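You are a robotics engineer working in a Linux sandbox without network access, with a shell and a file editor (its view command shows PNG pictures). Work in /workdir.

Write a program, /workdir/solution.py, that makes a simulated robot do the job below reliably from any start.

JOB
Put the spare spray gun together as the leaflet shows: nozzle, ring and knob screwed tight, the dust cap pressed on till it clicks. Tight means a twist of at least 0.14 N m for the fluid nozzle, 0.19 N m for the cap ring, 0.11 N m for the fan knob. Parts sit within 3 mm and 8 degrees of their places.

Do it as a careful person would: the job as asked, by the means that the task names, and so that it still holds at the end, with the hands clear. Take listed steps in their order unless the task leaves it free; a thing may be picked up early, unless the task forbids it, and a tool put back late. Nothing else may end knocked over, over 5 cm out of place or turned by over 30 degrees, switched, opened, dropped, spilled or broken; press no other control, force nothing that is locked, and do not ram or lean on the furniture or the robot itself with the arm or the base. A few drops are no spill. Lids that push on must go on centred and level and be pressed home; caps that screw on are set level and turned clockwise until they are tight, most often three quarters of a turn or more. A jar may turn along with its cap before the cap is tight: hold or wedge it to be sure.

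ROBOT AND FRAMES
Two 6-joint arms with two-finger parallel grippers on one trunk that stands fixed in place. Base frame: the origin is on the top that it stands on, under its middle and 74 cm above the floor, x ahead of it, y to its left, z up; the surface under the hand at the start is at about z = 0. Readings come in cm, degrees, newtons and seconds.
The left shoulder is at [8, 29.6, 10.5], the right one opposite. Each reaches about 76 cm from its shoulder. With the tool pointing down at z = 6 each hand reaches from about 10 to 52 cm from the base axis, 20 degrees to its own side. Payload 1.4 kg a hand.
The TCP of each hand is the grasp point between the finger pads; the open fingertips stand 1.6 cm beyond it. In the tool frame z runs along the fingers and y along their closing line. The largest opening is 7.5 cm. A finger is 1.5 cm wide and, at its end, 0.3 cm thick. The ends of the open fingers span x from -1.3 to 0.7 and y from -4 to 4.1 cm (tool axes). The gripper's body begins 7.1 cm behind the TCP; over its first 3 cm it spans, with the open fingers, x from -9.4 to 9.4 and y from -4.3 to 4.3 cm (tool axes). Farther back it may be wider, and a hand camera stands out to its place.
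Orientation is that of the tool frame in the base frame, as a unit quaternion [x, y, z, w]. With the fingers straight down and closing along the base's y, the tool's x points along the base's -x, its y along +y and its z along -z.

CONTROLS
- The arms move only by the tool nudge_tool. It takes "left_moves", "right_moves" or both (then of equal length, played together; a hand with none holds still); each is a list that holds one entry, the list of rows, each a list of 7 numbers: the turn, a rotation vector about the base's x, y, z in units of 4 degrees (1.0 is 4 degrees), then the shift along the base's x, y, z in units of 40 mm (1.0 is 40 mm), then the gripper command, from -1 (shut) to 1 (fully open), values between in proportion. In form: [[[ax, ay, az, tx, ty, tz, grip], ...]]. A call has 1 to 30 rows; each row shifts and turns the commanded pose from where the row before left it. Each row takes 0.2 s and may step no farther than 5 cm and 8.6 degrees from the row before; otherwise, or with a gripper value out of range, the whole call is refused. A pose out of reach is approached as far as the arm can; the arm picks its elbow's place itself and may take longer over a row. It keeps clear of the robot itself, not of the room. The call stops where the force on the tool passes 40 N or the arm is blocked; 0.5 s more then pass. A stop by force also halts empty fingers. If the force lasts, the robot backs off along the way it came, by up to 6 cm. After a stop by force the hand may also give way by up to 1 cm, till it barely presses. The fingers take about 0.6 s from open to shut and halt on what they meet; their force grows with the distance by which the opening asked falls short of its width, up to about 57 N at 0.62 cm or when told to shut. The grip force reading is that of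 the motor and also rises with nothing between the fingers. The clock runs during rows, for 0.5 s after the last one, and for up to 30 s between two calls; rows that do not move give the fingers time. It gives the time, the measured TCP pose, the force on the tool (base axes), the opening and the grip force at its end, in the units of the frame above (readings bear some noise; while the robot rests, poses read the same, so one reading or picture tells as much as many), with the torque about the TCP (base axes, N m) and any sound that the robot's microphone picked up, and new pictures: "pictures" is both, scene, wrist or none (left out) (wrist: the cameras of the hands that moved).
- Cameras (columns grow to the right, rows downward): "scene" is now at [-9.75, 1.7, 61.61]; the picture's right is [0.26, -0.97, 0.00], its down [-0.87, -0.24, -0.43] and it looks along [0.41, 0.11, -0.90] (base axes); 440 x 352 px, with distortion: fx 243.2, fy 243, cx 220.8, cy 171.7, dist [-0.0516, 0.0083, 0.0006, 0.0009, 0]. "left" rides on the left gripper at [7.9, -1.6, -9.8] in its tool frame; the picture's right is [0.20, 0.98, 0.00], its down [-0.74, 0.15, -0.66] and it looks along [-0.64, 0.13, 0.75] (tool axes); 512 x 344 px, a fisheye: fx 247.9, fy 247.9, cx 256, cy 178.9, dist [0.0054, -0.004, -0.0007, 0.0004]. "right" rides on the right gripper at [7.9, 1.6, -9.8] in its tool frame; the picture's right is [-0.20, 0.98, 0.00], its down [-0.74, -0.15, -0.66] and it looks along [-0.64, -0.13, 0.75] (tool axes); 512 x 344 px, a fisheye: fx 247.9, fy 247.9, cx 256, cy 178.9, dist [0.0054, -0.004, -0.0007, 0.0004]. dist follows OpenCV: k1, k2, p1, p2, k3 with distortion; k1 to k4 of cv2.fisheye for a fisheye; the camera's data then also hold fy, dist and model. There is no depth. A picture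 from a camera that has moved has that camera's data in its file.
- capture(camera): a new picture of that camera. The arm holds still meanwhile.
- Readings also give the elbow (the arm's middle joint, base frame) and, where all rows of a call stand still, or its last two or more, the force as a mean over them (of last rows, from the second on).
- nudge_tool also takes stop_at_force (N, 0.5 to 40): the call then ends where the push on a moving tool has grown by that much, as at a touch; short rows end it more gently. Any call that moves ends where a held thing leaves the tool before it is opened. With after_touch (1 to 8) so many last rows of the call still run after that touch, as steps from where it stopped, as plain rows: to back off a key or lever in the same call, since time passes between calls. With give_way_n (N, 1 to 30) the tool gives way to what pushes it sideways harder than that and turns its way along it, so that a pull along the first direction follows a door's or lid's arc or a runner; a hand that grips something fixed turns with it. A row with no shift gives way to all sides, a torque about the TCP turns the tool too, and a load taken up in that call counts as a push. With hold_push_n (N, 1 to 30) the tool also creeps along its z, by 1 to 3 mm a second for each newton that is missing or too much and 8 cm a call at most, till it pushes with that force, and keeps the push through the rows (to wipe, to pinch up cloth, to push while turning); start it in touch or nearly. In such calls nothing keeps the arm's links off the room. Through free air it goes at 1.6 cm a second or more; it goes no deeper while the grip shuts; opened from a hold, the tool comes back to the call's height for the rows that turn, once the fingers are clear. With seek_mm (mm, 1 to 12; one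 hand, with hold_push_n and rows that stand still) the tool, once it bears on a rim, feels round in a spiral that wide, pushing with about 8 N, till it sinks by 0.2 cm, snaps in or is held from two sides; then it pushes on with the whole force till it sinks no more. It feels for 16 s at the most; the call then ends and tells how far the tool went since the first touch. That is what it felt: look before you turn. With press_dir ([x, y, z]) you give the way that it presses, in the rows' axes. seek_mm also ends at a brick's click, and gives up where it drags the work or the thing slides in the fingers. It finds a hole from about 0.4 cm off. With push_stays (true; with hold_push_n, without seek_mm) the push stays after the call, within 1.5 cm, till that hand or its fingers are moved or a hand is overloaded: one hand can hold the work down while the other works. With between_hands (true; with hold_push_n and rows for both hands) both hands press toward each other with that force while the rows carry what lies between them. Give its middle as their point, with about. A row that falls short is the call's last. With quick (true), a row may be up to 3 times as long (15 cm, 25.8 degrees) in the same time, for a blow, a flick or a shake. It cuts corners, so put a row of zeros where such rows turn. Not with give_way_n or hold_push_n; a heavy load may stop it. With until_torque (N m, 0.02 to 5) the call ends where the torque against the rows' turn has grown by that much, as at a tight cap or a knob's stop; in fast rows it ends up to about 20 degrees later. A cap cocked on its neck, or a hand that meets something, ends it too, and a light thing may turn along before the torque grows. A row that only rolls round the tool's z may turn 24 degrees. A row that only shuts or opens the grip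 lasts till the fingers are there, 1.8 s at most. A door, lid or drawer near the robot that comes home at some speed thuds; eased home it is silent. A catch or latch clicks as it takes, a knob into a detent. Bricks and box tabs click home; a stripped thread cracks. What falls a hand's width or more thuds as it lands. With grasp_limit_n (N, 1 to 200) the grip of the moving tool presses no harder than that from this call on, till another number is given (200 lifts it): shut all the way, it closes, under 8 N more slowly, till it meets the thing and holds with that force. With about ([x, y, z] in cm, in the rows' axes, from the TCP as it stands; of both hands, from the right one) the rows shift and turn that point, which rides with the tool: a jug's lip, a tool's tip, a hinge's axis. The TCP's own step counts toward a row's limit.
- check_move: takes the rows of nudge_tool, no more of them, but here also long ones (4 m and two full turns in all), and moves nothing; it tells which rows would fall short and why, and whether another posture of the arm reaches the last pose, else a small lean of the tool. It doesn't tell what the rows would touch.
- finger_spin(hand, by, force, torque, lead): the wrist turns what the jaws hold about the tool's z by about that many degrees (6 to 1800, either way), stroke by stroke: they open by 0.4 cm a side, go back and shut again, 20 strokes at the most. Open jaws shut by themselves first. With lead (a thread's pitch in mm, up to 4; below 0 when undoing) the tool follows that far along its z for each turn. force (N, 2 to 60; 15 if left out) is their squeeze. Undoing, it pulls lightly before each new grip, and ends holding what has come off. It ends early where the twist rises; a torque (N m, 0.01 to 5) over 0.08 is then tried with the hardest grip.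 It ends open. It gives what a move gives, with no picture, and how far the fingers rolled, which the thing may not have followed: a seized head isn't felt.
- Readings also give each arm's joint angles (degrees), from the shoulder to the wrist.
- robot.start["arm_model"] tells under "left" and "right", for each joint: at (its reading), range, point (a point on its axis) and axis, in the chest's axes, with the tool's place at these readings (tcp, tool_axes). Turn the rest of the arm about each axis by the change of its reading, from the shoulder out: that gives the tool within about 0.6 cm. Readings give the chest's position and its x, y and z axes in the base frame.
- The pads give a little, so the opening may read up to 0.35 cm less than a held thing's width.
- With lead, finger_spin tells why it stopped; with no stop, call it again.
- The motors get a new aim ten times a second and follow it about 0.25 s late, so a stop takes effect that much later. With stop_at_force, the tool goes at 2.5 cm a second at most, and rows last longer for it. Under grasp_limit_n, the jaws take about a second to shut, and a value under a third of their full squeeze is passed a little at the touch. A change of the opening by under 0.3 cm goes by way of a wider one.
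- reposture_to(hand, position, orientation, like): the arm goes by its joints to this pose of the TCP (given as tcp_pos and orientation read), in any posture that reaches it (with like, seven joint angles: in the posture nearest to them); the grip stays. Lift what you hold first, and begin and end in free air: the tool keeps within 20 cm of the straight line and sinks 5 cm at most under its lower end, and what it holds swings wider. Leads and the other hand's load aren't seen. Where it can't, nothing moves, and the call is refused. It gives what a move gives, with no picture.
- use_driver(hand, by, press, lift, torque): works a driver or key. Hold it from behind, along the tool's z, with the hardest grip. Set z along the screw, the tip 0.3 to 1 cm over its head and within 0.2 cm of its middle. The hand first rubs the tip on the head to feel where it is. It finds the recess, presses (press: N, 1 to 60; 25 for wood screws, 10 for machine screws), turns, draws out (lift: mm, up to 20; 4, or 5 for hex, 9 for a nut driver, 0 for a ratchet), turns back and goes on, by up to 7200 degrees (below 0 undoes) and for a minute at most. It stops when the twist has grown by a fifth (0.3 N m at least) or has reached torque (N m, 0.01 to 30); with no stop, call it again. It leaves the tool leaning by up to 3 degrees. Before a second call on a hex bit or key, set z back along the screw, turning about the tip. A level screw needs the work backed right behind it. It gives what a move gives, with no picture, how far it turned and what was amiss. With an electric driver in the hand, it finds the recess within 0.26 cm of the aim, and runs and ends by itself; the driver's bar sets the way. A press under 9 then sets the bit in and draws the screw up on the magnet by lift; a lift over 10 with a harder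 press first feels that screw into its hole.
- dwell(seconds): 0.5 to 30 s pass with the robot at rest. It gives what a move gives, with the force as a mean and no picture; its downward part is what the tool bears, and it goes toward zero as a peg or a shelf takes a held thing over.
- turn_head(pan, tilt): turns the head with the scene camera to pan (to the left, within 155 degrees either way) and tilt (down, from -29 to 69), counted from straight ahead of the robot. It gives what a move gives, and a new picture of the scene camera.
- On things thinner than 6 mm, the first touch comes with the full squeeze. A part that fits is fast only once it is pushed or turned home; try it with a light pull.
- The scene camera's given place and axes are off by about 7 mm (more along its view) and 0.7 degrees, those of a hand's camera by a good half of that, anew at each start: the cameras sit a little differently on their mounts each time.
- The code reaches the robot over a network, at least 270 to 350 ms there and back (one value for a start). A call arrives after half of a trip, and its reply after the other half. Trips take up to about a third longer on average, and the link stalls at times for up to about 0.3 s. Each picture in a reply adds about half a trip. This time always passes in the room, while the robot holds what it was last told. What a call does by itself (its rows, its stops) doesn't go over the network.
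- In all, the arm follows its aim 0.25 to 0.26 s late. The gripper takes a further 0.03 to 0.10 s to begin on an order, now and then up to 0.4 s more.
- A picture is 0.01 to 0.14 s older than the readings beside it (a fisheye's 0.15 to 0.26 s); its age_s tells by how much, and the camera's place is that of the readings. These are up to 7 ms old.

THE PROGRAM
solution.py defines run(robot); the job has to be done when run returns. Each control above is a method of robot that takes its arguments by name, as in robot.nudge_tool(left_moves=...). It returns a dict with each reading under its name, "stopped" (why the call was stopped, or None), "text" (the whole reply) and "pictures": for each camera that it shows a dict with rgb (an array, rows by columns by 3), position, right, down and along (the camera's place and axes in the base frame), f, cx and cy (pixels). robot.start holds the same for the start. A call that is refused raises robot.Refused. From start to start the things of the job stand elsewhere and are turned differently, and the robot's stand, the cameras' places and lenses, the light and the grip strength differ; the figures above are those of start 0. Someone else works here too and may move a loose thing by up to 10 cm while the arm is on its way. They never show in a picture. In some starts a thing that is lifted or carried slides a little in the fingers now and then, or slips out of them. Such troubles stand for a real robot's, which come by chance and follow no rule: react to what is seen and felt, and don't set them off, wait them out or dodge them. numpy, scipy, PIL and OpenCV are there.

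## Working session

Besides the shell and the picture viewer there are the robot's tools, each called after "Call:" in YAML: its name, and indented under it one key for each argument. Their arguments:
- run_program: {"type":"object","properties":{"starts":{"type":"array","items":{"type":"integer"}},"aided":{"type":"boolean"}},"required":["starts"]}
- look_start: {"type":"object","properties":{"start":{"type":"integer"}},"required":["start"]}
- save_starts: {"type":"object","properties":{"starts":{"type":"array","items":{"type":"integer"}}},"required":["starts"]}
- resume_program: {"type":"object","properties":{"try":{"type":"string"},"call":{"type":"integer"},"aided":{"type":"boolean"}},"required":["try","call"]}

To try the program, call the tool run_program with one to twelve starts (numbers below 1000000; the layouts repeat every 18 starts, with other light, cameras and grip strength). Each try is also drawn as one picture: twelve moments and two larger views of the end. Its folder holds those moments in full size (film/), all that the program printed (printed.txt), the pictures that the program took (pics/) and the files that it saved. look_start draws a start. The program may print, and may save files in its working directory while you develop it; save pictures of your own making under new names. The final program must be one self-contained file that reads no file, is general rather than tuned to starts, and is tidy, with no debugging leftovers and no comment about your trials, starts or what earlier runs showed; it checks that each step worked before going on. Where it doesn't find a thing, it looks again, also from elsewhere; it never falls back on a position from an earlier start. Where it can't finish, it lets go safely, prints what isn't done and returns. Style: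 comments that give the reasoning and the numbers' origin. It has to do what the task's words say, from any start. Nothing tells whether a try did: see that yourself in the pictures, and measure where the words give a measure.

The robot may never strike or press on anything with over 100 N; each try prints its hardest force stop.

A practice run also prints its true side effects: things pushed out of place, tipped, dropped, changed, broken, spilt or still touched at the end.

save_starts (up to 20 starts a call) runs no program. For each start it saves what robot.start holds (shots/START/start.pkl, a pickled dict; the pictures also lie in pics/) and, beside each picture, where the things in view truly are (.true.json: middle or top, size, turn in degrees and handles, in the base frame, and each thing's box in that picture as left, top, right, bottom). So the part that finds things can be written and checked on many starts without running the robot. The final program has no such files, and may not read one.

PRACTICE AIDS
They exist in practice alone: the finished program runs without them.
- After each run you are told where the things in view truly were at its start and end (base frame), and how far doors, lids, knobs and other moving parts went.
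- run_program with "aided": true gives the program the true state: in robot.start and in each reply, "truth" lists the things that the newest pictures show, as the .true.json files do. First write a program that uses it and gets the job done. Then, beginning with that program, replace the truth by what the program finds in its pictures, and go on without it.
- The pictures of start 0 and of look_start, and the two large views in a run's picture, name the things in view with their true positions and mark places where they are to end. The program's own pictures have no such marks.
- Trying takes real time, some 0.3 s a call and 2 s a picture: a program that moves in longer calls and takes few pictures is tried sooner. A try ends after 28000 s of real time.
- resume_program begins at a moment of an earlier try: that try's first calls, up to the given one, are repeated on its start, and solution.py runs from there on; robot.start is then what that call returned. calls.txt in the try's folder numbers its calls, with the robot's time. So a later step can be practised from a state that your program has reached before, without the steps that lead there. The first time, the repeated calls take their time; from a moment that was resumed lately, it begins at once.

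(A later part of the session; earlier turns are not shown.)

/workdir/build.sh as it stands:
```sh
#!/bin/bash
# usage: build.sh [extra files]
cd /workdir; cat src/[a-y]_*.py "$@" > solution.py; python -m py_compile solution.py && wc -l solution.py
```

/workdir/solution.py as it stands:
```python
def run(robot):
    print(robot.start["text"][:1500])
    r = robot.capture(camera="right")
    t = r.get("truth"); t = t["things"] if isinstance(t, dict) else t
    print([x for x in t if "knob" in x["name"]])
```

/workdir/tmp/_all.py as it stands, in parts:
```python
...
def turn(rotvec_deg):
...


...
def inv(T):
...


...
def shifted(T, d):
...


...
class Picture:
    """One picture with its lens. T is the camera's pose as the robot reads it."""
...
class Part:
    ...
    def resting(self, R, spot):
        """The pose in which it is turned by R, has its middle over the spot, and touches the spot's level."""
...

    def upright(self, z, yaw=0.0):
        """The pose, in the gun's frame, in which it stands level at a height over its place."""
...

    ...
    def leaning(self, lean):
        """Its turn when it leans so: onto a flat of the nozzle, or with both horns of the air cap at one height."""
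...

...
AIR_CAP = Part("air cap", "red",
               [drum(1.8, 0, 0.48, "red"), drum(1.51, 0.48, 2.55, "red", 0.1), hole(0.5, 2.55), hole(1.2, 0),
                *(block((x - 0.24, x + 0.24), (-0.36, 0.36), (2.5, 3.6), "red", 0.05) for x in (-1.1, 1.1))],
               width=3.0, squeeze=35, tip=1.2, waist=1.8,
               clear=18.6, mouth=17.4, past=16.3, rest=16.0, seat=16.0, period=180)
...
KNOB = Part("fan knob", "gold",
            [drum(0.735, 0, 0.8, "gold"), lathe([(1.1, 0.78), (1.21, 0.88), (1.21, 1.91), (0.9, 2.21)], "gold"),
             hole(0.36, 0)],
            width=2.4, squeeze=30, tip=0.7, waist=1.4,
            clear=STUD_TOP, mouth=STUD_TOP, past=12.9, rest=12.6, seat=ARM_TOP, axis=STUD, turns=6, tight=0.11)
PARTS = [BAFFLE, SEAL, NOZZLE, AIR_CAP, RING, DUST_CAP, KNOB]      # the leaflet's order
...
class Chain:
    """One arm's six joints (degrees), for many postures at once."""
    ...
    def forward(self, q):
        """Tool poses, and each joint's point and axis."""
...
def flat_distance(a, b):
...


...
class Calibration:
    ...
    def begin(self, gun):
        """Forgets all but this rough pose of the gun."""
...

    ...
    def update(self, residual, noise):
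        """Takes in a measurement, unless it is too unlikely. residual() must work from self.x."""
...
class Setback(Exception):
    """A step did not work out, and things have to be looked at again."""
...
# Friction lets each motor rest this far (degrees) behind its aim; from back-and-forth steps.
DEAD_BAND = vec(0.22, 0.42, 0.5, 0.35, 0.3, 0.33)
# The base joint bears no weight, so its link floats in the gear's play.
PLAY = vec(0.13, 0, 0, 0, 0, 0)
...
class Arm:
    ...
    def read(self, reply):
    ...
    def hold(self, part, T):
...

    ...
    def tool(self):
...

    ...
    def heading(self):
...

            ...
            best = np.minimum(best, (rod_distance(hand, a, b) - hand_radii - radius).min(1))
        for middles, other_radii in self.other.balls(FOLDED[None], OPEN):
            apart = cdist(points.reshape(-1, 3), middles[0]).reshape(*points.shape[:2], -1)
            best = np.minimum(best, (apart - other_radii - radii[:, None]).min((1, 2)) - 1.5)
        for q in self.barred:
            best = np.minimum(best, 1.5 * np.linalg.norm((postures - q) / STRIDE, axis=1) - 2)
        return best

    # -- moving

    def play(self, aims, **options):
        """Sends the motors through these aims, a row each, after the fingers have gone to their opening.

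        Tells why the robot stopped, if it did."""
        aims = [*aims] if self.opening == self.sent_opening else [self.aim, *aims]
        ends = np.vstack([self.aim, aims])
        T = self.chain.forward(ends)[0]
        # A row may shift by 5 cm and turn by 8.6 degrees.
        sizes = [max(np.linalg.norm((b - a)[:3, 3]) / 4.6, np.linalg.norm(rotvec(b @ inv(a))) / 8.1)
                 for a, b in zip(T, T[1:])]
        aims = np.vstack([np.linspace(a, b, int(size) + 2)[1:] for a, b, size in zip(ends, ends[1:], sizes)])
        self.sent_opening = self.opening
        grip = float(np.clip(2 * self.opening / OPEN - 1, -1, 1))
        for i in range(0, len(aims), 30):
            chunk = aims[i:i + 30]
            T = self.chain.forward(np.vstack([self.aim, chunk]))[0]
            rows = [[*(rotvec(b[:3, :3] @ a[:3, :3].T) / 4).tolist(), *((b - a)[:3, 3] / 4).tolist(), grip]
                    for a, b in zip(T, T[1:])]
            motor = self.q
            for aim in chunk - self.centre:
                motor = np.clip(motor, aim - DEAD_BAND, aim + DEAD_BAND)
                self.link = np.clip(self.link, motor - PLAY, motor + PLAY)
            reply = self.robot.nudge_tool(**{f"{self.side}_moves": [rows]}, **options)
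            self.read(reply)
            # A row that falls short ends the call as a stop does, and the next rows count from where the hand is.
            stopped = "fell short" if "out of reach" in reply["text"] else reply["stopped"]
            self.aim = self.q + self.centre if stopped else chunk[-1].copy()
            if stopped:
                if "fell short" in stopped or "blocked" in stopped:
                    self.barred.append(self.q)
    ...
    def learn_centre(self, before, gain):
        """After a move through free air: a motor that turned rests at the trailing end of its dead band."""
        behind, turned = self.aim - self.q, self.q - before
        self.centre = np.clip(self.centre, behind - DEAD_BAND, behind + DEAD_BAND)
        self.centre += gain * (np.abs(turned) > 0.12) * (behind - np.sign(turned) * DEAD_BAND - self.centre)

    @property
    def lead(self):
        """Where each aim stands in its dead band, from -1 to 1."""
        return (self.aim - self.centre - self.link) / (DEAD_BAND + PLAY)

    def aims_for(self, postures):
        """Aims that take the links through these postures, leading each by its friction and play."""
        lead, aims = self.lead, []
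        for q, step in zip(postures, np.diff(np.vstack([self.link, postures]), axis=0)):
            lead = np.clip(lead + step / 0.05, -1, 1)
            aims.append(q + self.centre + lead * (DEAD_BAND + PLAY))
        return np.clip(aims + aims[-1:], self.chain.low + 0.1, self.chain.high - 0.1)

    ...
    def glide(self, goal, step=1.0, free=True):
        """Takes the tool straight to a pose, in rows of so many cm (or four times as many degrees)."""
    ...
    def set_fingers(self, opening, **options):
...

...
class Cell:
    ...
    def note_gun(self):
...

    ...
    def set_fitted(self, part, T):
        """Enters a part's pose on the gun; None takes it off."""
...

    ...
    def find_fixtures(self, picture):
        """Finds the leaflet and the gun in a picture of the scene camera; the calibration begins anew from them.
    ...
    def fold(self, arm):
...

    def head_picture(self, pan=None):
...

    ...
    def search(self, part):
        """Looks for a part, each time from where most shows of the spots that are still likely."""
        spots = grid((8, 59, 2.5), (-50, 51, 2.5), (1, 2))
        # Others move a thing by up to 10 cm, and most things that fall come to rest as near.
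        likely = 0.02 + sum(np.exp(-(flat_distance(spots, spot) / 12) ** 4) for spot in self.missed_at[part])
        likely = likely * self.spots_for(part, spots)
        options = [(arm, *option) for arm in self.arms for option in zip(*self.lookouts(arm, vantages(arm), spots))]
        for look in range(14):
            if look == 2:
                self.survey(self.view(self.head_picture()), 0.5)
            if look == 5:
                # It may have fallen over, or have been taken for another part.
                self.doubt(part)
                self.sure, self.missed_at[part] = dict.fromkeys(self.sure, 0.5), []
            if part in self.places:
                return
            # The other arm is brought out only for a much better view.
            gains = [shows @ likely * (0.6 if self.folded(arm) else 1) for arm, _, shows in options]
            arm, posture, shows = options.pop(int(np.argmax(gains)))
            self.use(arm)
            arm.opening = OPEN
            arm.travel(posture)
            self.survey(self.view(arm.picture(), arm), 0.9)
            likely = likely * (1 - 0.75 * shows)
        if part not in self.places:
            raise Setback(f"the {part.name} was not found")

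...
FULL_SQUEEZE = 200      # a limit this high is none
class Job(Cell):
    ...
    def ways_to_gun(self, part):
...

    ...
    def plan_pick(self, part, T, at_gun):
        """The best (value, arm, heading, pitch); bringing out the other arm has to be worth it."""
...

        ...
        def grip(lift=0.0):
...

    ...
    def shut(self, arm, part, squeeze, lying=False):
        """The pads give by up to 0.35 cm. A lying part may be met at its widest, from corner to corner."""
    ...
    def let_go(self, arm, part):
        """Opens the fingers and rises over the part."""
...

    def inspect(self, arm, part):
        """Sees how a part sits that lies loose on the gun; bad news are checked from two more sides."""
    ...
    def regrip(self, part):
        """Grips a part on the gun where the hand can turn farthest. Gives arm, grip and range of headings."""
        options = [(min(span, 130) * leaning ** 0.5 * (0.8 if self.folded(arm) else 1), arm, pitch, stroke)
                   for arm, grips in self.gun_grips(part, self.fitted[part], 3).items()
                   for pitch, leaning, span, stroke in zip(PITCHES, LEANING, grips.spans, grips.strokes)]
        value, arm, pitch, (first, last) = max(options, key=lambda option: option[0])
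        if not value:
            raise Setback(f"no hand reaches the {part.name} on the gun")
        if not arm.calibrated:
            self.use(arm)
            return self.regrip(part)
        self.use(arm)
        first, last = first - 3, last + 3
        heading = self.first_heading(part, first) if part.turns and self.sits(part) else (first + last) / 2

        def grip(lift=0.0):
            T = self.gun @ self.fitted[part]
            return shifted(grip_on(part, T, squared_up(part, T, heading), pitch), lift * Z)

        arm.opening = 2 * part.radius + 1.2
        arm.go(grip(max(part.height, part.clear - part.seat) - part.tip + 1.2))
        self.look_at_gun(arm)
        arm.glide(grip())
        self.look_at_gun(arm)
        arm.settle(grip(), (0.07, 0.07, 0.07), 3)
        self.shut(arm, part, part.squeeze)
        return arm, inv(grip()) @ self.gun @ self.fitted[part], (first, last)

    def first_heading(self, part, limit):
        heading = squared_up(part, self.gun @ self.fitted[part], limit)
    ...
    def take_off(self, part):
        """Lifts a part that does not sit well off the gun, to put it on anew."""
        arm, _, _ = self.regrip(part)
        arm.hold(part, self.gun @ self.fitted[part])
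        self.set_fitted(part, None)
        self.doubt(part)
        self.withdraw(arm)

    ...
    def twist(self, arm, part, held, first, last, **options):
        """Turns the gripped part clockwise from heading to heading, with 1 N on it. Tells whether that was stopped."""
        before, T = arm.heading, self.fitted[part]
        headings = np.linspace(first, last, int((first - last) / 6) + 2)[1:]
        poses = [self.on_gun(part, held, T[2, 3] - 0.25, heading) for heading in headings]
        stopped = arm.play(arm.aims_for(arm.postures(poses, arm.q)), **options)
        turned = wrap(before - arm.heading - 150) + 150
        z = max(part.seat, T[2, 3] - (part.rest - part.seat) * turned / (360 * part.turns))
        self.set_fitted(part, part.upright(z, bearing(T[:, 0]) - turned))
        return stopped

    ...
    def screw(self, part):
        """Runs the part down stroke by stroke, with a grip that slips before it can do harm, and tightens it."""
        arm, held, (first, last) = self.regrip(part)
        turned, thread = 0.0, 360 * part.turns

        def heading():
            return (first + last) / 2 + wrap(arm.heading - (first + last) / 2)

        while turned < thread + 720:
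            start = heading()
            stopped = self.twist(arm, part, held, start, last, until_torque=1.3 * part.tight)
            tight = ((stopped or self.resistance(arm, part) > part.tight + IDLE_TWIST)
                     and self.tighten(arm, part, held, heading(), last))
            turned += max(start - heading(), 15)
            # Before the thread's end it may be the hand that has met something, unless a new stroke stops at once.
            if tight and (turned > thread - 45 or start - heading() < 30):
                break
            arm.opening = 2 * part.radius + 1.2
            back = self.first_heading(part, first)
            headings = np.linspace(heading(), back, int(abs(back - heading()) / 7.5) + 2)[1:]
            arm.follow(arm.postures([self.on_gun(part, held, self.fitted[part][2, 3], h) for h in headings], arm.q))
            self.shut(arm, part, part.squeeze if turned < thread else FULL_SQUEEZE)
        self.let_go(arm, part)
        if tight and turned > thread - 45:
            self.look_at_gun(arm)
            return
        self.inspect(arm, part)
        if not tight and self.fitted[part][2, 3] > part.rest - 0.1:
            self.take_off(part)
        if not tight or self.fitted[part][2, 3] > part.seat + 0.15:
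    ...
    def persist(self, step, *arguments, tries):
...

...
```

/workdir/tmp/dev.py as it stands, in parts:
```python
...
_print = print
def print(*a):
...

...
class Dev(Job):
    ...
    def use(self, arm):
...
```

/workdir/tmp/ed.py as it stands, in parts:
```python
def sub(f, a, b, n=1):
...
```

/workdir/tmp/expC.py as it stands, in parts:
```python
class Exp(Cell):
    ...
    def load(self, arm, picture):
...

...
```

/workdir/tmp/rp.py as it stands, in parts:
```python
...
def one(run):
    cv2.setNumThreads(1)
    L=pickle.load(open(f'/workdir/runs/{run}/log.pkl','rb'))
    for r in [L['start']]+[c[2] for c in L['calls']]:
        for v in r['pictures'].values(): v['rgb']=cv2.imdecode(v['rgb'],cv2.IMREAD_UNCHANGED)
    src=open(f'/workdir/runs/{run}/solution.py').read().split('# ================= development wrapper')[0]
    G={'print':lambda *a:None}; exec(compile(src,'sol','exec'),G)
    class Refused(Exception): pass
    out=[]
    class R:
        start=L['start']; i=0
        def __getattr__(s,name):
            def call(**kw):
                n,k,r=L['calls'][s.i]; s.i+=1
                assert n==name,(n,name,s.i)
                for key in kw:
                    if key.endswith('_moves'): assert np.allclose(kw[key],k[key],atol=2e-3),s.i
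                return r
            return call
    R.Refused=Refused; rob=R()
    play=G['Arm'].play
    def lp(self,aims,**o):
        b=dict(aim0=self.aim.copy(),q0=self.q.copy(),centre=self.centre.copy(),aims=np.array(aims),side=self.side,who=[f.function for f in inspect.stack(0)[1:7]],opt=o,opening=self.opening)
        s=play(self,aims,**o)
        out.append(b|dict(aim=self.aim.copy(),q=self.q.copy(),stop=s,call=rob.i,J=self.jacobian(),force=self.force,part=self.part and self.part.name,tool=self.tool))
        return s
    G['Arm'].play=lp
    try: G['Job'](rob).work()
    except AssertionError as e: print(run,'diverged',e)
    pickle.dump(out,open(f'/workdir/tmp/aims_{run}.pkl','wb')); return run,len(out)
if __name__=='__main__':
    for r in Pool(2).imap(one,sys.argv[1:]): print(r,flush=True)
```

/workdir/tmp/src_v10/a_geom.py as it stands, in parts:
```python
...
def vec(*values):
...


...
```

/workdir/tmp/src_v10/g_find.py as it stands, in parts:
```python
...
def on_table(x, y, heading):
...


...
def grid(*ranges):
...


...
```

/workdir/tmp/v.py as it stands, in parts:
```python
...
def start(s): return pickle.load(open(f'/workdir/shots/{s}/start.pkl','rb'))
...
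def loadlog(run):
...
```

```bash
cd /workdir/tmp; cat > rq.py <<'E'
import pickle,sys,numpy as np
np.set_printoptions(precision=2,suppress=True,linewidth=220,floatmode='fixed',sign=' ')
A=pickle.load(open(f'aims_{sys.argv[1]}.pkl','rb')); a,b=map(int,sys.argv[2:4])
for r in A:
    if a<=r['call']<=b:
        who=[w for w in r['who'] if w not in('follow','lp')][:2]
        J=r['J'][:3]
        print(r['call'],f"{'/'.join(who):22s}",len(r['aims']),'dq',(r['q']-r['q0'])[:4],'behind',(r['aim']-r['q'])[:4],'centre',r['centre'][:4],'z err',round(float((J@(r['q']+r['centre']-r['aim']))[2]),2), 'z',r['tool'][2,3].round(2))
E
python rq.py 048_start160 325 370
```

```text
325 settle/take            2 dq [ 0.05  0.02  0.18 -0.39] behind [ 0.19  0.70  0.32 -0.56] centre [ 0.02  0.31 -0.19  0.08] z err 0.55 z 2.15
326 settle/take            2 dq [-0.01  0.22  0.28 -0.93] behind [ 0.19  0.48  0.04  0.07] centre [ 0.02  0.31 -0.18 -0.21] z err 0.36 z 1.97
327 settle/take            2 dq [-0.03  0.05 -1.04  1.48] behind [ 0.22  0.42 -0.75  0.57] centre [ 0.02  0.08 -0.43  0.35] z err 0.16 z 2.26
328 set_fingers/shut       1 dq [ 0.04 -0.05 -0.68  0.78] behind [ 0.19  0.47 -0.07 -0.21] centre [ 0.02  0.08 -0.27  0.24] z err 0.39 z 2.57
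329 glide/take             5 dq [-0.08 -0.14 -1.55  2.78] behind [ 0.11 -0.98 -0.76  0.12] centre [ 0.02  0.08 -0.27  0.24] z err -1.31 z 3.09
330 glide/take             4 dq [-0.28 -1.43 -4.52  6.99] behind [-0.09 -0.66 -1.49  0.58] centre [ 0.02  0.08 -0.27  0.24] z err -1.39 z 5.84
332 travel/go              11 dq [ 17.20 -15.43  -4.09  15.88] behind [ 0.01  0.37 -0.41 -0.10] centre [ 0.09 -0.24 -0.99  0.23] z err 0.82 z 18.38
334 glide/approach         5 dq [-0.82 -0.23  5.89 -5.08] behind [ 0.03 -1.02  0.64 -1.07] centre [-0.09 -0.05 -0.31 -0.17] z err -0.38 z 15.76
336 settle/approach        2 dq [ 0.08 -1.51  1.46 -1.53] behind [-0.05 -0.98  0.37 -0.91] centre [ 0.11 -1.11  0.14 -0.72] z err 0.22 z 16.33
337 settle/approach        2 dq [-0.09 -0.20  1.16 -1.35] behind [ 0.04 -0.77  0.02 -0.48] centre [ 0.11 -0.61 -0.10 -0.58] z err -0.03 z 16.03
338 lower/put_on           5 dq [ 0.81  0.08  0.09  0.06] behind [ 0.12  0.12  0.41 -0.87] centre [ 0.11 -0.38 -0.44 -0.17] z err 0.83 z 15.88
339 lower/put_on           28 dq [-0.65  0.48  0.09 -0.86] behind [-0.13 -0.24  0.43 -0.20] centre [ 0.11 -0.38 -0.44 -0.17] z err 0.69 z 15.62
340 lower/put_on           5 dq [ 0.48 -0.15  0.52 -1.02] behind [ 0.30 -0.04  0.76  0.07] centre [ 0.11 -0.38 -0.44 -0.17] z err 1.16 z 15.63
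341 lower/put_on           28 dq [-0.22 -1.07  2.29 -0.91] behind [-0.02  0.18 -0.97  1.30] centre [ 0.11 -0.38 -0.44 -0.17] z err 0.45 z 15.19
342 lower/put_on           5 dq [-0.02  0.49 -1.45  1.31] behind [-0.08  0.66  0.41 -0.81] centre [ 0.11 -0.38 -0.44 -0.17] z err 1.28 z 15.46
343 lower/put_on           28 dq [ 0.02  0.69 -0.29  0.28] behind [-0.15  0.19 -0.44 -0.28] centre [ 0.11 -0.38 -0.44 -0.17] z err 0.45 z 15.02
344 relax/let_go           1 dq [ 0.04  0.09 -0.21  0.22] behind [ 0.07 -0.47 -0.23 -0.39] centre [ 0.11 -0.38 -0.44 -0.17] z err 0.02 z 15.04
345 set_fingers/let_go     1 dq [ 0.05 -0.01  0.04 -0.03] behind [ 0.02 -0.46 -0.28 -0.36] centre [ 0.11 -0.38 -0.44 -0.17] z err 0.0 z 15.03
346 glide/let_go           4 dq [-0.25  0.05 -6.30  5.52] behind [-0.05  0.41 -0.77  0.37] centre [ 0.11 -0.38 -0.44 -0.17] z err 0.56 z 17.93
348 travel/go              16 dq [ -8.94  10.18 -15.38  18.13] behind [-0.06  0.77 -0.88  0.43] centre [ 0.15 -0.01 -0.34  0.02] z err 0.31 z 17.68
350 glide/regrip           4 dq [ 0.65 -0.32  8.08 -6.92] behind [ 0.23 -0.58  0.14 -0.18] centre [ 0.16  0.35 -0.38  0.08] z err -0.55 z 14.32
352 settle/regrip          2 dq [-0.05 -0.28  0.06 -0.02] behind [ 0.27 -1.06  0.26 -0.16] centre [ 0.07 -0.16 -0.36  0.13] z err -0.34 z 14.46
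353 settle/regrip          2 dq [ 0.09 -0.69  0.23 -0.30] behind [ 0.18 -0.78  0.04  0.13] centre [ 0.07 -0.64 -0.24  0.13] z err 0.08 z 14.87
354 settle/regrip          2 dq [ 0.07 -0.12  0.18  0.08] behind [ 0.11 -0.66  0.09  0.05] centre [ 0.07 -0.39 -0.44  0.45] z err 0.05 z 14.83
355 set_fingers/shut       1 dq [ 0.03 -0.37  0.72 -0.69] behind [ 0.08 -0.29 -0.63  0.74] centre [ 0.07 -0.39 -0.41  0.40] z err 0.01 z 14.8
356 twist/screw            17 dq [17.51  0.35 -1.03  1.21] behind [ 0.42  0.21 -0.38  0.06] centre [ 0.07 -0.39 -0.41  0.40] z err 0.46 z 14.87
357 screw/complete         14 dq [-18.11  -0.10  -0.60   0.58] behind [-0.12  0.63 -0.37 -0.07] centre [ 0.07 -0.39 -0.41  0.40] z err 0.75 z 15.39
358 set_fingers/shut       1 dq [ 0.02  0.03  0.02 -0.38] behind [-0.14  0.60 -0.39  0.31] centre [ 0.09  0.21 -0.08 -0.14] z err 0.17 z 15.4
359 twist/screw            17 dq [18.25 -0.97  1.43 -1.27] behind [ 0.29  1.85 -0.84  0.54] centre [ 0.09  0.21 -0.08 -0.14] z err 1.04 z 15.41
360 screw/complete         14 dq [-18.29   1.63  -1.13   0.84] behind [-0.08  0.54 -0.30  0.14] centre [ 0.09  0.21 -0.08 -0.14] z err 0.14 z 14.75
361 set_fingers/shut       1 dq [-0.02  0.03 -0.12  0.22] behind [-0.06  0.51 -0.18 -0.07] centre [ 0.12  0.16  0.09 -0.18] z err 0.16 z 14.8
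362 twist/screw            17 dq [18.19 -0.86  0.98 -0.74] behind [ 0.44  0.99 -0.33  0.11] centre [ 0.12  0.16  0.09 -0.18] z err 0.5 z 14.85
363 screw/complete         14 dq [-18.00   0.67  -0.27   0.05] behind [-0.22  0.64 -0.64  0.50] centre [ 0.12  0.16  0.09 -0.18] z err 0.03 z 14.61
364 set_fingers/shut       1 dq [ 0.02  0.12 -0.18  0.12] behind [-0.23  0.53 -0.47  0.38] centre [ 0.00  0.22 -0.14  0.15] z err 0.06 z 14.6
365 twist/screw            17 dq [17.83 -0.82  0.83 -0.68] behind [ 0.47  1.09 -0.88  0.88] centre [ 0.00  0.22 -0.14  0.15] z err 0.36 z 14.68
366 screw/complete         14 dq [-18.00   0.67  -0.66   0.94] behind [-0.19  0.74 -0.80  0.40] centre [ 0.00  0.22 -0.14  0.15] z err 0.04 z 14.6
367 set_fingers/shut       1 dq [-0.01  0.11 -0.09  0.04] behind [-0.18  0.63 -0.70  0.35] centre [ 0.02  0.32 -0.30  0.09] z err 0.02 z 14.56
368 twist/screw            17 dq [18.06 -0.92  1.01 -0.89] behind [ 0.44  1.31 -1.22  0.67] centre [ 0.02  0.32 -0.30  0.09] z err 0.3 z 14.61
369 screw/complete         14 dq [-17.97   0.63  -0.68   0.28] behind [-0.25  1.00 -1.12  0.84] centre [ 0.02  0.32 -0.30  0.09] z err 0.15 z 14.68
370 set_fingers/shut       1 dq [-0.04  0.28 -0.43  0.51] behind [-0.21  0.71 -0.69  0.32] centre [-0.03  0.58 -0.62  0.49] z err 0.0 z 14.62
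```

```bash
cd /workdir/tmp; python - <<'E'
s=open('rp.py').read()
s=s.replace("    G['Arm'].play=lp\n","""    G['Arm'].play=lp
    lc=G['Arm'].learn_centre
    def llc(self,before,gain):
        out[-1].update(before=before.copy(),gain=gain); lc(self,before,gain)
    G['Arm'].learn_centre=llc
""")
open('rp.py','w').write(s)
E
time OMP_NUM_THREADS=1 OPENBLAS_NUM_THREADS=1 timeout 570 python rp.py 048_start160 046_start108 046_start142 046_start143 046_start144 046_start145 046_start146 046_start147 046_start148 046_start150 046_start151 046_start162
```

```text
('048_start160', 357)
('046_start108', 402)
('046_start142', 339)
('046_start143', 400)
('046_start144', 373)
('046_start145', 349)
('046_start146', 374)
('046_start147', 404)
('046_start148', 338)
('046_start150', 392)
('046_start151', 343)
('046_start162', 453)
real	7m26.854s
user	12m59.903s
sys	0m19.351s
```

```bash
cd /workdir/tmp; cat > rs.py <<'E'
import pickle,glob,numpy as np
np.set_printoptions(precision=2,suppress=True,linewidth=220,floatmode='fixed',sign=' ')
D={}
for f in sorted(glob.glob('aims_*.pkl')):
    A=pickle.load(open(f,'rb'))
    for side in('left','right'):
        R=[r for r in A if r['side']==side]
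        if sum('before' in r for r in R)>25: D[f[5:-4],side]=R
if __name__=='__main__':
  for k,R in D.items():
    F=[r for r in R if 'before' in r]
    b=np.array([r['aim']-r['q'] for r in F]); t=np.array([r['q']-r['before'] for r in F]); s=np.sign(t)*(abs(t)>0.12)
    hi=np.array([np.median(b[s[:,j]>0,j]) for j in range(6)]); lo=np.array([np.median(b[s[:,j]<0,j]) for j in range(6)])
    sd=np.array([np.std(np.r_[b[s[:,j]>0,j]-hi[j],b[s[:,j]<0,j]-lo[j]]) for j in range(6)])
    print(k[0][4:],k[1][0],len(F),'band',(hi-lo)/2,'centre',(hi+lo)/2,'sd',sd)
E
python rs.py
```

```text
start108 l 143 band [ 0.20  0.38  0.42  0.34  0.28  0.28] centre [-0.04  0.06  0.02 -0.23 -0.16 -0.28] sd [ 0.24  0.37  0.46  0.42  0.30  0.56]
start108 r 47 band [ 0.15  0.79  0.72  0.40  0.23  0.30] centre [ 0.12  0.24 -0.51  0.23  0.02  0.13] sd [ 0.35  0.50  0.85  0.51  0.47  0.30]
start142 l 107 band [ 0.16  0.31  0.36  0.29  0.22  0.24] centre [-0.27 -0.10  0.12 -0.27 -0.10 -0.30] sd [ 0.22  0.30  0.25  0.26  0.38  0.39]
start142 r 44 band [ 0.14  0.54  0.10  0.05  0.31  0.28] centre [-0.03 -0.18 -0.07  0.12 -0.05  0.22] sd [ 0.11  0.34  0.57  0.37  0.16  0.21]
start143 r 177 band [ 0.11  0.78  0.61  0.56  0.21 -0.23] centre [ 0.13 -0.64  0.37 -0.48  0.03  0.69] sd [ 0.20  0.58  0.74  0.53  0.37  0.63]
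start144 l 136 band [ 0.14  0.41  0.29  0.27  0.36  0.32] centre [-0.04 -0.10 -0.12 -0.14 -0.23 -0.31] sd [ 0.40  0.49  0.53  0.52  0.55  0.76]
start144 r 38 band [ 0.26  0.58  0.21  0.17  0.34  0.27] centre [ 0.04 -0.30  0.40 -0.27 -0.02 -0.42] sd [ 0.13  0.41  0.77  0.51  0.17  0.31]
start145 l 133 band [ 0.19  0.39  0.47  0.45  0.26  0.30] centre [ 0.23 -0.15 -0.10  0.04  0.08 -0.08] sd [ 0.31  0.34  0.54  0.57  0.24  0.37]
start145 r 31 band [ 0.18  0.69  0.65  0.36  0.31  0.34] centre [-0.14  0.32 -0.52  0.25 -0.03 -0.22] sd [ 0.10  0.26  0.38  0.34  0.15  0.19]
start146 l 34 band [ 0.15  0.34  0.28  0.29  0.26  0.19] centre [ 0.11 -0.09  0.08 -0.12  0.01  0.12] sd [ 0.25  0.21  0.28  0.33  0.27  0.20]
start146 r 147 band [ 0.16  0.53  0.40  0.17  0.38  0.08] centre [-0.24 -0.17  0.30 -0.50  0.11  0.25] sd [ 0.24  0.48  0.60  0.66  0.44  0.66]
start147 r 156 band [ 0.16  0.43 -0.01  0.01  0.04  0.20] centre [-0.56 -0.11 -0.50  0.29  0.08  0.22] sd [ 0.37  0.32  0.83  0.75  0.42  0.34]
start148 l 123 band [ 0.12  0.50  0.55  0.40  0.34  0.20] centre [-0.02  0.33 -0.66  0.16 -0.04 -0.16] sd [ 0.20  0.34  0.55  0.42  0.21  0.36]
start148 r 43 band [ 0.22  0.49  0.55  0.45  0.29  0.23] centre [ 0.05  0.05 -0.55  0.21 -0.11 -0.07] sd [ 0.19  0.32  0.32  0.31  0.28  0.24]
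start150 l 163 band [ 0.08  0.52  0.55  0.48  0.23  0.48] centre [-0.19  0.26 -1.19  0.58  0.29 -0.78] sd [ 0.36  0.65  0.84  0.48  0.35  1.00]
start150 r 32 band [ 0.06  0.76  0.80  0.64  0.26  0.09] centre [-0.05  0.00 -0.60  0.55  0.06 -0.02] sd [ 0.15  0.36  0.48  0.41  0.25  0.25]
start151 l 73 band [ 0.16  0.39  0.54  0.40  0.22  0.27] centre [-0.01  0.12 -0.36  0.17 -0.06 -0.09] sd [ 0.15  0.25  0.29  0.25  0.28  0.27]
start151 r 87 band [ 0.24  0.61  0.51  0.43  0.41  0.19] centre [-0.23 -0.24  0.14 -0.11 -0.16  0.03] sd [ 0.28  0.43  0.43  0.36  0.33  0.24]
start162 l 137 band [ 0.11  0.29  0.42  0.30  0.32  0.66] centre [-0.17 -0.05 -0.12 -0.08 -0.13 -1.26] sd [ 0.56  0.66  0.49  0.56  0.87  1.30]
start162 r 38 band [ 0.14  0.59  0.21  0.13  0.30  0.26] centre [ 0.09 -0.04  0.22 -0.07 -0.04  0.02] sd [ 0.17  0.29  0.57  0.48  0.29  0.21]
start160 l 121 band [ 0.15  0.43  0.49  0.32  0.30  0.26] centre [ 0.44 -0.03 -0.04 -0.09 -0.03  0.05] sd [ 0.34  0.33  0.34  0.30  0.27  0.38]
start160 r 48 band [ 0.11  0.77  0.58  0.39  0.35  0.26] centre [ 0.07 -0.01 -0.44  0.13 -0.15  0.07] sd [ 0.19  0.39  0.49  0.39  0.21  0.23]
```

```bash
cd /workdir/tmp; cat > rt.py <<'E'
from rs import *
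import v
st=v.loadlog('048_start160')['start']; CH={s:v.Chain(st,s) for s in('left','right')}
def levers(side,q):
    T,p,a=CH[side].forward(q); p=p[0]; a=a[0]; t=T[0,:3,3]
    # rough masses: upper arm, forearm, wrist, hand
    pts=[((p[1]+p[2])/2,1.3,1),((p[2]+p[3])/2,1.1,2),(p[4],0.6,3),(t-9*T[0,:3,2],1.0,5)]
    return np.array([abs(sum(m*np.cross(x-p[j],[0,0,-0.0981])@a[j] for x,m,k in pts if k>=j)) for j in range(6)])
if __name__=='__main__':
  S=[[] for _ in range(6)]
  for k,R in D.items():
    last=[None]*6
    for r in R:
        if r['stop']: last=[None]*6
        if 'before' not in r: continue
        t=r['q']-r['before']; b=r['aim']-r['q']; L=levers(k[1],r['q'])
        for j in range(6):
            if abs(t[j])>0.12:
                if last[j] and np.abs(last[j][2]-r['q']).max()<12 and last[j][0]!=np.sign(t[j]):
                    S[j].append((L[j],(b[j]-last[j][1])/(2*np.sign(t[j])),len(r['aims'])<=2,last[j][3]))
                last[j]=(np.sign(t[j]),b[j],r['q'],len(r['aims'])<=2)
  for j in range(6):
    s=np.array(S[j]); print('joint',j,len(s),'median',np.median(s[:,1]).round(2))
    e=np.percentile(s[:,0],[0,20,40,60,80,100])
    if j in(1,2,3):
      for a,b in zip(e,e[1:]):
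        m=(s[:,0]>=a)&(s[:,0]<=b); print(f'   tau {a:.1f}-{b:.1f}',np.percentile(s[m,1],[25,50,75]))
    for a in (0,1):
      for b in (0,1):
        m=(s[:,2]==a)&(s[:,3]==b); print('   short now/before',a,b,m.sum(),np.percentile(s[m,1],[25,50,75]) if m.any() else '')
E
python rt.py
```

```text
joint 0 271 median 0.13
   short now/before 0 0 187 [ 0.09  0.15  0.20]
   short now/before 0 1 30 [ 0.05  0.08  0.11]
   short now/before 1 0 37 [-0.05  0.09  0.20]
   short now/before 1 1 17 [-0.09 -0.07  0.09]
joint 1 339 median 0.43
   tau 0.9-3.6 [ 0.23  0.29  0.37]
   tau 3.6-4.7 [ 0.32  0.40  0.45]
   tau 4.7-5.8 [ 0.37  0.43  0.53]
   tau 5.8-7.1 [ 0.41  0.49  0.60]
   tau 7.1-12.0 [ 0.45  0.57  0.72]
   short now/before 0 0 158 [ 0.32  0.43  0.54]
   short now/before 0 1 115 [ 0.37  0.45  0.59]
   short now/before 1 0 44 [ 0.31  0.40  0.46]
   short now/before 1 1 22 [ 0.24  0.31  0.46]
joint 2 310 median 0.42
   tau 4.5-5.5 [ 0.31  0.41  0.50]
   tau 5.5-5.7 [ 0.25  0.37  0.52]
   tau 5.7-5.8 [ 0.30  0.45  0.58]
   tau 5.8-6.0 [ 0.39  0.45  0.57]
   tau 6.0-6.6 [ 0.29  0.40  0.60]
   short now/before 0 0 166 [ 0.31  0.45  0.57]
   short now/before 0 1 127 [ 0.33  0.41  0.53]
   short now/before 1 0 12 [ 0.19  0.31  0.39]
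   short now/before 1 1 5 [ 0.26  0.34  0.40]
joint 3 347 median 0.37
   tau 0.0-0.4 [ 0.20  0.29  0.39]
   tau 0.4-0.5 [ 0.21  0.31  0.38]
   tau 0.5-0.7 [ 0.28  0.41  0.48]
   tau 0.7-0.9 [ 0.26  0.38  0.55]
   tau 0.9-1.3 [ 0.34  0.43  0.58]
   short now/before 0 0 165 [ 0.26  0.38  0.48]
   short now/before 0 1 148 [ 0.27  0.38  0.48]
   short now/before 1 0 17 [ 0.07  0.17  0.33]
   short now/before 1 1 17 [ 0.04  0.20  0.31]
joint 4 233 median 0.21
   short now/before 0 0 107 [ 0.10  0.18  0.23]
   short now/before 0 1 32 [ 0.08  0.21  0.29]
   short now/before 1 0 64 [ 0.21  0.26  0.34]
   short now/before 1 1 30 [ 0.07  0.16  0.29]
joint 5 405 median 0.2
   short now/before 0 0 173 [ 0.11  0.19  0.26]
   short now/before 0 1 63 [ 0.12  0.18  0.25]
   short now/before 1 0 86 [ 0.12  0.18  0.25]
   short now/before 1 1 83 [ 0.14  0.25  0.32]
```

```bash
cd /workdir/tmp; cat > ru.py <<'E'
from rt import *
DB=np.array([0.22,0.42,0.5,0.35,0.3,0.33])
for k,R in D.items():
    for r in R:
        r['L']=levers(k[1],r['q']); p=CH[k[1]].forward(r['q'])[1][0]; r['reach']=np.hypot(*(p[3]-p[0])[:2])
def ev(band,name,gs=(0.6,0.9),gb=0.0):
    E=[];K=[];W=[]
    for k,R in D.items():
        c=np.zeros(6); ex=np.zeros(6); ls=np.zeros(6); lq=R[0]['q']; fresh=False
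        for r in R:
            if r['stop']: fresh=False
            if 'before' not in r: continue
            t=r['q']-r['before']; b=r['aim']-r['q']; s=np.sign(t)*(abs(t)>0.12); d=band(r)+ex
            cl=np.clip(c,b-d,b+d)
            e=np.where(s!=0,b-s*d-c,cl-c)
            if fresh and r['tool'][2,3]<22 and len(r['aims'])<17 and any(w in r['who'] for w in('settle','glide','screw')):
                E.append(r['J'][:3]@e); W.append(r['who'][1]=='screw' and r['who'][0]=='follow')
            rev=(s*ls<0)&fresh&(np.abs(r['q']-lq).max()<25)
            ex=np.clip(ex+gb*rev*s*e/2,-0.15,0.4)
            d=band(r)+ex
            c=np.clip(c,b-d,b+d); c=c+(gs[0] if r['gain']<0.7 else gs[1])*(s!=0)*(b-s*d-c)
            ls=np.where(s!=0,s,ls); lq=r['q']; fresh=True
    E=np.array(E); W=np.array(W)
    print(f'{name:28s}',len(E),'rms',np.sqrt((E**2).mean(0)),'z p50/90/99',np.percentile(abs(E[:,2]),[50,90,99]),'| swings',W.sum(),np.percentile(abs(E[W,2]),[50,90,99]))
ev(lambda r:DB,'present')
def bl(r,a=0.2,b=0.042):
    d=DB.copy(); d[1]=a+b*r['L'][1]; return d
ev(bl,'load')
ev(lambda r:bl(r,0.18,0.052),'load+')
ev(lambda r:bl(r,0.15,0.065),'load++')
for gb in(0.1,0.2,0.4): ev(lambda r:DB,f'learn {gb}',gb=gb); ev(bl,f'load+learn {gb}',gb=gb)
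for gs in((0.4,0.6),(0.4,0.9),(0.6,0.6),(0.8,0.8)): ev(bl,f'load {gs}',gs=gs)
x=np.array([(r['reach'],r['L'][1]) for R in D.values() for r in R]); print(np.polyfit(*x.T,1),np.corrcoef(x.T)[0,1],np.percentile(x[:,0],[5,50,95]))
E
python ru.py
```

```text
present                      1246 rms [ 0.10  0.09  0.20] z p50/90/99 [ 0.07  0.23  0.76] | swings 282 [ 0.04  0.13  0.60]
load                         1246 rms [ 0.10  0.08  0.17] z p50/90/99 [ 0.06  0.20  0.55] | swings 282 [ 0.04  0.13  0.31]
load+                        1246 rms [ 0.10  0.08  0.17] z p50/90/99 [ 0.06  0.19  0.53] | swings 282 [ 0.04  0.12  0.28]
load++                       1246 rms [ 0.10  0.08  0.17] z p50/90/99 [ 0.06  0.18  0.53] | swings 282 [ 0.04  0.12  0.27]
learn 0.1                    1246 rms [ 0.10  0.08  0.20] z p50/90/99 [ 0.07  0.23  0.80] | swings 282 [ 0.04  0.13  0.61]
load+learn 0.1               1246 rms [ 0.10  0.08  0.18] z p50/90/99 [ 0.06  0.20  0.55] | swings 282 [ 0.04  0.12  0.29]
learn 0.2                    1246 rms [ 0.10  0.09  0.20] z p50/90/99 [ 0.07  0.23  0.81] | swings 282 [ 0.04  0.13  0.62]
load+learn 0.2               1246 rms [ 0.10  0.08  0.18] z p50/90/99 [ 0.06  0.20  0.54] | swings 282 [ 0.04  0.12  0.32]
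learn 0.4                    1246 rms [ 0.10  0.09  0.20] z p50/90/99 [ 0.07  0.23  0.83] | swings 282 [ 0.04  0.13  0.61]
load+learn 0.4               1246 rms [ 0.10  0.09  0.18] z p50/90/99 [ 0.06  0.21  0.54] | swings 282 [ 0.04  0.13  0.35]
load (0.4, 0.6)              1246 rms [ 0.10  0.08  0.18] z p50/90/99 [ 0.06  0.21  0.59] | swings 282 [ 0.04  0.13  0.35]
load (0.4, 0.9)              1246 rms [ 0.10  0.08  0.18] z p50/90/99 [ 0.06  0.21  0.59] | swings 282 [ 0.04  0.13  0.34]
load (0.6, 0.6)              1246 rms [ 0.10  0.08  0.18] z p50/90/99 [ 0.06  0.21  0.55] | swings 282 [ 0.04  0.13  0.32]
load (0.8, 0.8)              1246 rms [ 0.10  0.09  0.18] z p50/90/99 [ 0.06  0.21  0.63] | swings 282 [ 0.04  0.12  0.30]
[ 0.32 -2.63] 0.9914214393441778 [ 16.87  26.89  40.49]
```

```bash
cd /workdir; grep -n "DEAD_BAND" src/*.py; grep -n "def flat_distance" -A4 src/a_geom.py; cat tmp/ed.py; cat > tmp/e1.py <<'E'
import sys; sys.path.insert(0,'/workdir/tmp'); from ed import *
sub('h_','''DEAD_BAND = vec(0.22, 0.42, 0.5, 0.35, 0.3, 0.33)
''','''DEAD_BAND = vec(0.22, 0.25, 0.5, 0.35, 0.3, 0.33)
# The shoulder's friction grows with its load: to this much for each cm that the wrist stands out.
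BAND_BY_REACH = vec(0, 0.018, 0, 0, 0, 0)
''')
sub('h_','''    # -- moving

''','''    # -- moving

    def dead_band(self, q):
        wrist = self.chain.forward(q)[1][0, 3]
        return np.maximum(DEAD_BAND, BAND_BY_REACH * flat_distance(wrist, self.chain.base))

''')
sub('h_','''                motor = np.clip(motor, aim - DEAD_BAND, aim + DEAD_BAND)
''','''                band = self.dead_band(aim)
                motor = np.clip(motor, aim - band, aim + band)
''')
sub('h_','''        behind, turned = self.aim - self.q, self.q - before
        self.centre = np.clip(self.centre, behind - DEAD_BAND, behind + DEAD_BAND)
        self.centre += gain * (np.abs(turned) > 0.12) * (behind - np.sign(turned) * DEAD_BAND - self.centre)
''','''        behind, turned, band = self.aim - self.q, self.q - before, self.dead_band(self.q)
        self.centre = np.clip(self.centre, behind - band, behind + band)
        self.centre += gain * (np.abs(turned) > 0.12) * (behind - np.sign(turned) * band - self.centre)
''')
sub('h_','''/ (DEAD_BAND + PLAY)
''','''/ (self.dead_band(self.q) + PLAY)
''')
sub('h_','''lead * (DEAD_BAND + PLAY))''','''lead * (self.dead_band(q) + PLAY))''')
E
python tmp/e1.py; grep -n "DEAD_BAND" src/*.py; grep -n "POST_TOP\b.*=\|STUD_TOP.*=" src/c_shapes.py
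```

```text
src/h_arm.py:64:DEAD_BAND = vec(0.22, 0.42, 0.5, 0.35, 0.3, 0.33)
src/h_arm.py:190:                motor = np.clip(motor, aim - DEAD_BAND, aim + DEAD_BAND)
src/h_arm.py:206:        self.centre = np.clip(self.centre, behind - DEAD_BAND, behind + DEAD_BAND)
src/h_arm.py:207:        self.centre += gain * (np.abs(turned) > 0.12) * (behind - np.sign(turned) * DEAD_BAND - self.centre)
src/h_arm.py:212:        return (self.aim - self.centre - self.link) / (DEAD_BAND + PLAY)
src/h_arm.py:219:            aims.append(q + self.centre + lead * (DEAD_BAND + PLAY))
def sub(f, a, b, n=1):
    f = f if '/' in f else [x for x in __import__('glob').glob('/workdir/src/%s*' % f)][0]
    s = open(f).read(); assert s.count(a) >= 1, (f, a); assert n == 0 or s.count(a) == n, (f, a, s.count(a)); open(f, 'w').write(s.replace(a, b))
def cut(f, a, b, new):
    f = f if '/' in f else [x for x in __import__('glob').glob('/workdir/src/%s*' % f)][0]
    s = open(f).read(); i = s.index(a); j = s.index(b, i); open(f, 'w').write(s[:i] + new + s[j:])
src/h_arm.py:64:DEAD_BAND = vec(0.22, 0.25, 0.5, 0.35, 0.3, 0.33)
src/h_arm.py:174:        return np.maximum(DEAD_BAND, BAND_BY_REACH * flat_distance(wrist, self.chain.base))
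48:HEAD_TOP, POST_TOP, NEEDLE_TOP = 15.2, 17.2, 18.3
49:STUD, ARM_TOP, STUD_TOP = vec(0, -6.62, 0), 12.0, 13.2
62:       lathe([(0.1, POST_TOP), (0.1, NEEDLE_TOP)], "steel", 8, traced=False),
64:       lathe([(0.32, ARM_TOP), (0.32, STUD_TOP)], "steel", 12, at=STUD),
```

```bash
cd /workdir; cat > tmp/e1.py <<'E'
import sys; sys.path.insert(0,'/workdir/tmp'); from ed import *
sub('k_','''        self.shut(arm, part, part.squeeze)
        return arm, inv(grip()) @ self.gun @ self.fitted[part], (first, last)

''','''        self.shut_on_gun(arm, part, part.squeeze)
        return arm, inv(grip()) @ self.gun @ self.fitted[part], (first, last)

    def shut_on_gun(self, arm, part, squeeze):
        """Where the fingers do not find the part, the camera has to tell what has become of it."""
        try:
            self.shut(arm, part, squeeze)
        except Setback:
            self.let_go(arm, part)
            self.inspect(arm, part)
            raise

''')
sub('k_','''        arm, _, _ = self.regrip(part)
        arm.hold(part, self.gun @ self.fitted[part])
        self.set_fitted(part, None)
''','''        arm, held, _ = self.regrip(part)
        self.lift_off(arm, part, held)

    def lift_off(self, arm, part, held):
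        arm.hold(part, arm.tool @ held)
        self.set_fitted(part, None)
''')
sub('k_','''"""Turns the gripped part clockwise from heading to heading, with 1 N on it. Tells whether that was stopped."""''',
'''"""Turns the gripped part clockwise from heading to heading. Tells whether that was stopped.

        The hand is led 0.4 cm too low, which puts some 1.5 N on the thread."""''')
sub('k_','T[2, 3] - 0.25, heading)','T[2, 3] - 0.4, heading)')
sub('k_','''            start = heading()
            stopped = self.twist(arm, part, held, start, last, until_torque=1.3 * part.tight)
''','''            start, height = heading(), arm.tool[2, 3]
            stopped = self.twist(arm, part, held, start, last, until_torque=1.3 * part.tight)
            if arm.tool[2, 3] - height > part.clear - part.rest - 0.15:
                self.lift_off(arm, part, held)
                raise Setback(f"the {part.name} rose off the gun before its thread took")
''')
sub('k_','''            self.shut(arm, part, part.squeeze if turned < thread else FULL_SQUEEZE)''','''            self.shut_on_gun(arm, part, part.squeeze if turned < thread else FULL_SQUEEZE)''')
E
python tmp/e1.py; cat > tmp/t_reach.py <<'E'
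from v import *
L=loadlog('048_start160')
class R: start=L['start']
j=Job(R); j.find_fixtures(Picture(R.start['pictures']['scene']))
for p in PARTS[:-1]: j.set_fitted(p,p.upright(p.seat))
at=j.ways_to_gun(KNOB)
for lean in (0,62,90):
  print('lean',lean)
  for x in range(12,-9,-4):
    row=''
    for y in range(0,50,4):
        vals=[j.plan_pick(KNOB,KNOB.resting(turn(Z*a)@KNOB.leaning(lean),vec(x,y,0)),at)[0] for a in ((0,) if lean==0 else (0,60,120))]
        row+=' '+''.join('#' if v>1e-3 else '+' if v>1e-6 else '-' if v>0 else '.' for v in vals).ljust(3)
    print(f'{x:3d}',row,flush=True)
print(j.arms[0].chain.low,j.arms[0].chain.high)
E
cd tmp; time python t_reach.py
```

```text
lean 0
 12  #   #   #   #   #   #   .   .   .   .   +   #   #  
  8  #   #   #   #   #   .   .   .   .   .   .   #   #  
  4  .   .   #   #   #   .   .   .   .   .   .   +   #  
  0  .   .   #   #   #   +   .   .   .   .   #   #   #  
 -4  .   .   #   #   #   #   #   +   +   +   #   #   #  
 -8  +   #   #   #   #   #   #   #   #   #   #   #   #  
lean 62
 12  +++ +++ +++ +++ +++ +-- ... ... ... ... +-- +++ +++
  8  ++- ++- +++ +++ --+ ... ... ... ... ... ... -++ +++
  4  ... ... -++ +-+ --+ ... ... ... ... ... ... -++ +++
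  0  ... ... --+ +-+ +-+ --- ... ... ... ... --- +++ +++
 -4  ... ... --+ +-+ +-+ --+ --- --- --- --- +++ +++ +++
 -8  --- --- +++ +++ +++ +++ -++ -++ -++ -++ +++ +++ +++
Still running in the background as job /tmp/bash_jobs.1000/92b6be96bbe5 (pid 16565).
```

```bash
cd /workdir; kill -- -$(cat /tmp/bash_jobs.1000/92b6be96bbe5/pid); cat tmp/probe.py | head -40; python - <<'E'
import sys; sys.path.insert(0,'/workdir/tmp'); from ed import *
sub('i_','spots = grid((8, 59, 2.5), (-50, 51, 2.5), (1, 2))','spots = grid((-2, 59, 2.5), (-50, 51, 2.5), (1, 2))')
E
cat > tmp/p160.py <<'E'

class Trial(Dev):
    def work(self):
        self.leaflet_from_gun = shifted(on_table(57.1, 31.9, -93 + 0), -vec(30.5, 19, 0))
        arm = self.arms[1]
        self.calibration.begin(on_table(30.5, 19, 0)); self.note_gun()
        arm.opening = arm.sent_opening = 0
        arm.set_fingers(3.6); arm.glide(shifted(arm.tool, 7 * Z))
        self.fold(arm)
        self.find_fixtures(self.head_picture())
        for p in PARTS[:-1]:
            self.set_fitted(p, p.upright(p.seat, 90 * (p is AIR_CAP))); self.done.append(p)
        self.set_fitted(KNOB, KNOB.upright(KNOB.rest))
        self.use(arm)
        _print(self.persist(self.complete, KNOB, tries=16))
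        self.persist(self.stand_clear, tries=3)
E
grep -n "def find_leaflet" -A32 src/g_find.py | tail -22
```

```text
def run(robot):
    for cam in ("right", "left", "scene"):
        t = robot.capture(camera=cam).get("truth") or []
        t = t["things"] if isinstance(t, dict) else t
        print(cam, [(x["name"], x["centre"], x["yaw"], x["tilt"]) for x in t if x["name"] in ("air cap", "dust cap", "fan knob")])
50-        pixels = picture.project(apply(view, placed_points(face[::stride, ::2].reshape(-1, 3), places)))
51-        u, v = np.moveaxis(np.clip(np.rint(pixels), 0, picture.size - 1).astype(int), -1, 0)
52-        seen = picture.inside(pixels, 0) & ~hidden[v, u]
53-        n = seen.sum(1, keepdims=True) + 1e-6
54-        a, b = ((w - (w * seen).sum(1, keepdims=True) / n) * seen for w in (grey[v, u], model))
55-        return (a * b).sum(1) / np.sqrt((a * a).sum(1) * (b * b).sum(1) + 1e-6) * (n[:, 0] / len(model)) ** 0.3
56-
57-    places = grid((30, 80, 2.0), (-50, 60, 2.0), (-150, -20, 6.0))
58-    coarse = np.concatenate([scores(chunk, 3.5, 2) for chunk in np.array_split(places, 20)])
59-    best = (-1, None)
60-    for place in places[np.argsort(-coarse)[:8]]:
61-        for step, blur in ((1, 2.2), (0.5, 1.2), (0.25, 1.2)):
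62-            near = place + grid((-2, 3), (-2, 3), (-2, 3)) * vec(1, 1, 2) * step
63-            score = scores(near, blur, 1)
64-            place = near[score.argmax()]
65-        best = max(best, (score.max(), place), key=lambda found: found[0])
66-    return best[0], on_table(*best[1])
67-
68-
69-def find_gun(picture, camera, hidden):
70-    """The support of the gun's outline, and its pose. It is sought wherever brass stands on a dark foot."""
71-    view, likeness = inv(camera), {name: image * ~hidden for name, image in gun_colours(picture).items()}
```

```bash
cd /workdir/tmp; python - <<'E'
from v import *
L=loadlog('048_start160')
class R: start=L['start']
j=Job(R); j.find_fixtures(Picture(R.start['pictures']['scene']))
open('p160.py','w').write(f'''

class Trial(Dev):
    def work(self):
        self.leaflet_from_gun = np.array({j.leaflet_from_gun.tolist()})
        arm = self.arms[1]
        self.calibration.begin(on_table(30.5, 19, 0)); self.note_gun()
        arm.opening = arm.sent_opening = 0
        arm.set_fingers(3.6); arm.glide(shifted(arm.tool, 7 * Z))
        for p in PARTS[:-1]:
            self.set_fitted(p, p.upright(p.seat, 90 * (p is AIR_CAP))); self.done.append(p)
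        self.use(arm)
        self.set_fitted(KNOB, KNOB.upright(KNOB.rest))
        _print(self.persist(self.complete, KNOB, tries=16))
        self.persist(self.stand_clear, tries=3)
''')
E
cd ..; ./build.sh tmp/dev.py tmp/p160.py
```

```text
2613 solution.py
```

Call:
resume_program:
  try: "047_start160"
  call: 376
  aided: true

```text
start 160: the program ran to its end; ended at 845 s after 28 calls; force stops 0; side effects: none; picture: runs/050_start160/film.png
truly, at the start (base frame, cm): air baffle middle [31.3, 46.8, 2.2], turned -89.0 degrees; nozzle seal middle [31.4, 40.6, 2.0], turned -89.0 degrees; air cap middle [25.3, 3.4, 1.8], turned 55.0 degrees; fluid nozzle middle [22.3, 30.3, 1.1], turned -130.0 degrees; cap ring middle [21.3, -15.4, 1.4], turned -179.0 degrees; dust cap middle [37.6, 9.6, 1.7], turned 38.0 degrees; fan knob middle [45.8, 6.6, 1.1], turned 12.0 degrees; leaflet middle [57.1, 31.9, 13.3], turned -93.0 degrees; peg board middle [31.4, 43.8, 1.2], turned -89.0 degrees; sealed lacquer tin middle [70.5, -34.0, 3.9], turned -130.0 degrees
truly, at the end (base frame, cm): cap ring middle [30.5, 19.0, 15.4], turned -148.0 degrees; dust cap middle [30.5, 19.0, 18.6], turned 13.0 degrees; fan knob middle [-0.9, 17.5, 1.1], turned -168.0 degrees; peg board middle [31.2, 44.0, 1.2], turned -90.0 degrees; leaflet middle [57.1, 31.9, 13.3], turned -93.0 degrees
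*option) for arm in self.arms for option in zip(*self.lookouts(arm, vantages(arm), spots))]
                                                                      ~~~~~~~~~~~~~^^^^^^^^^^^^^^^^^^^^^^^^^^^
  File "solution.py", line 1760, in lookouts
    lens, shows = Picture(self.robot.start["pictures"][arm.side]), []
                          ~~~~~~~~~~~~~~~~~~~~~~~~~~~~^^^^^^^^^^
KeyError: 'left'

time 844.6 calls 28
```

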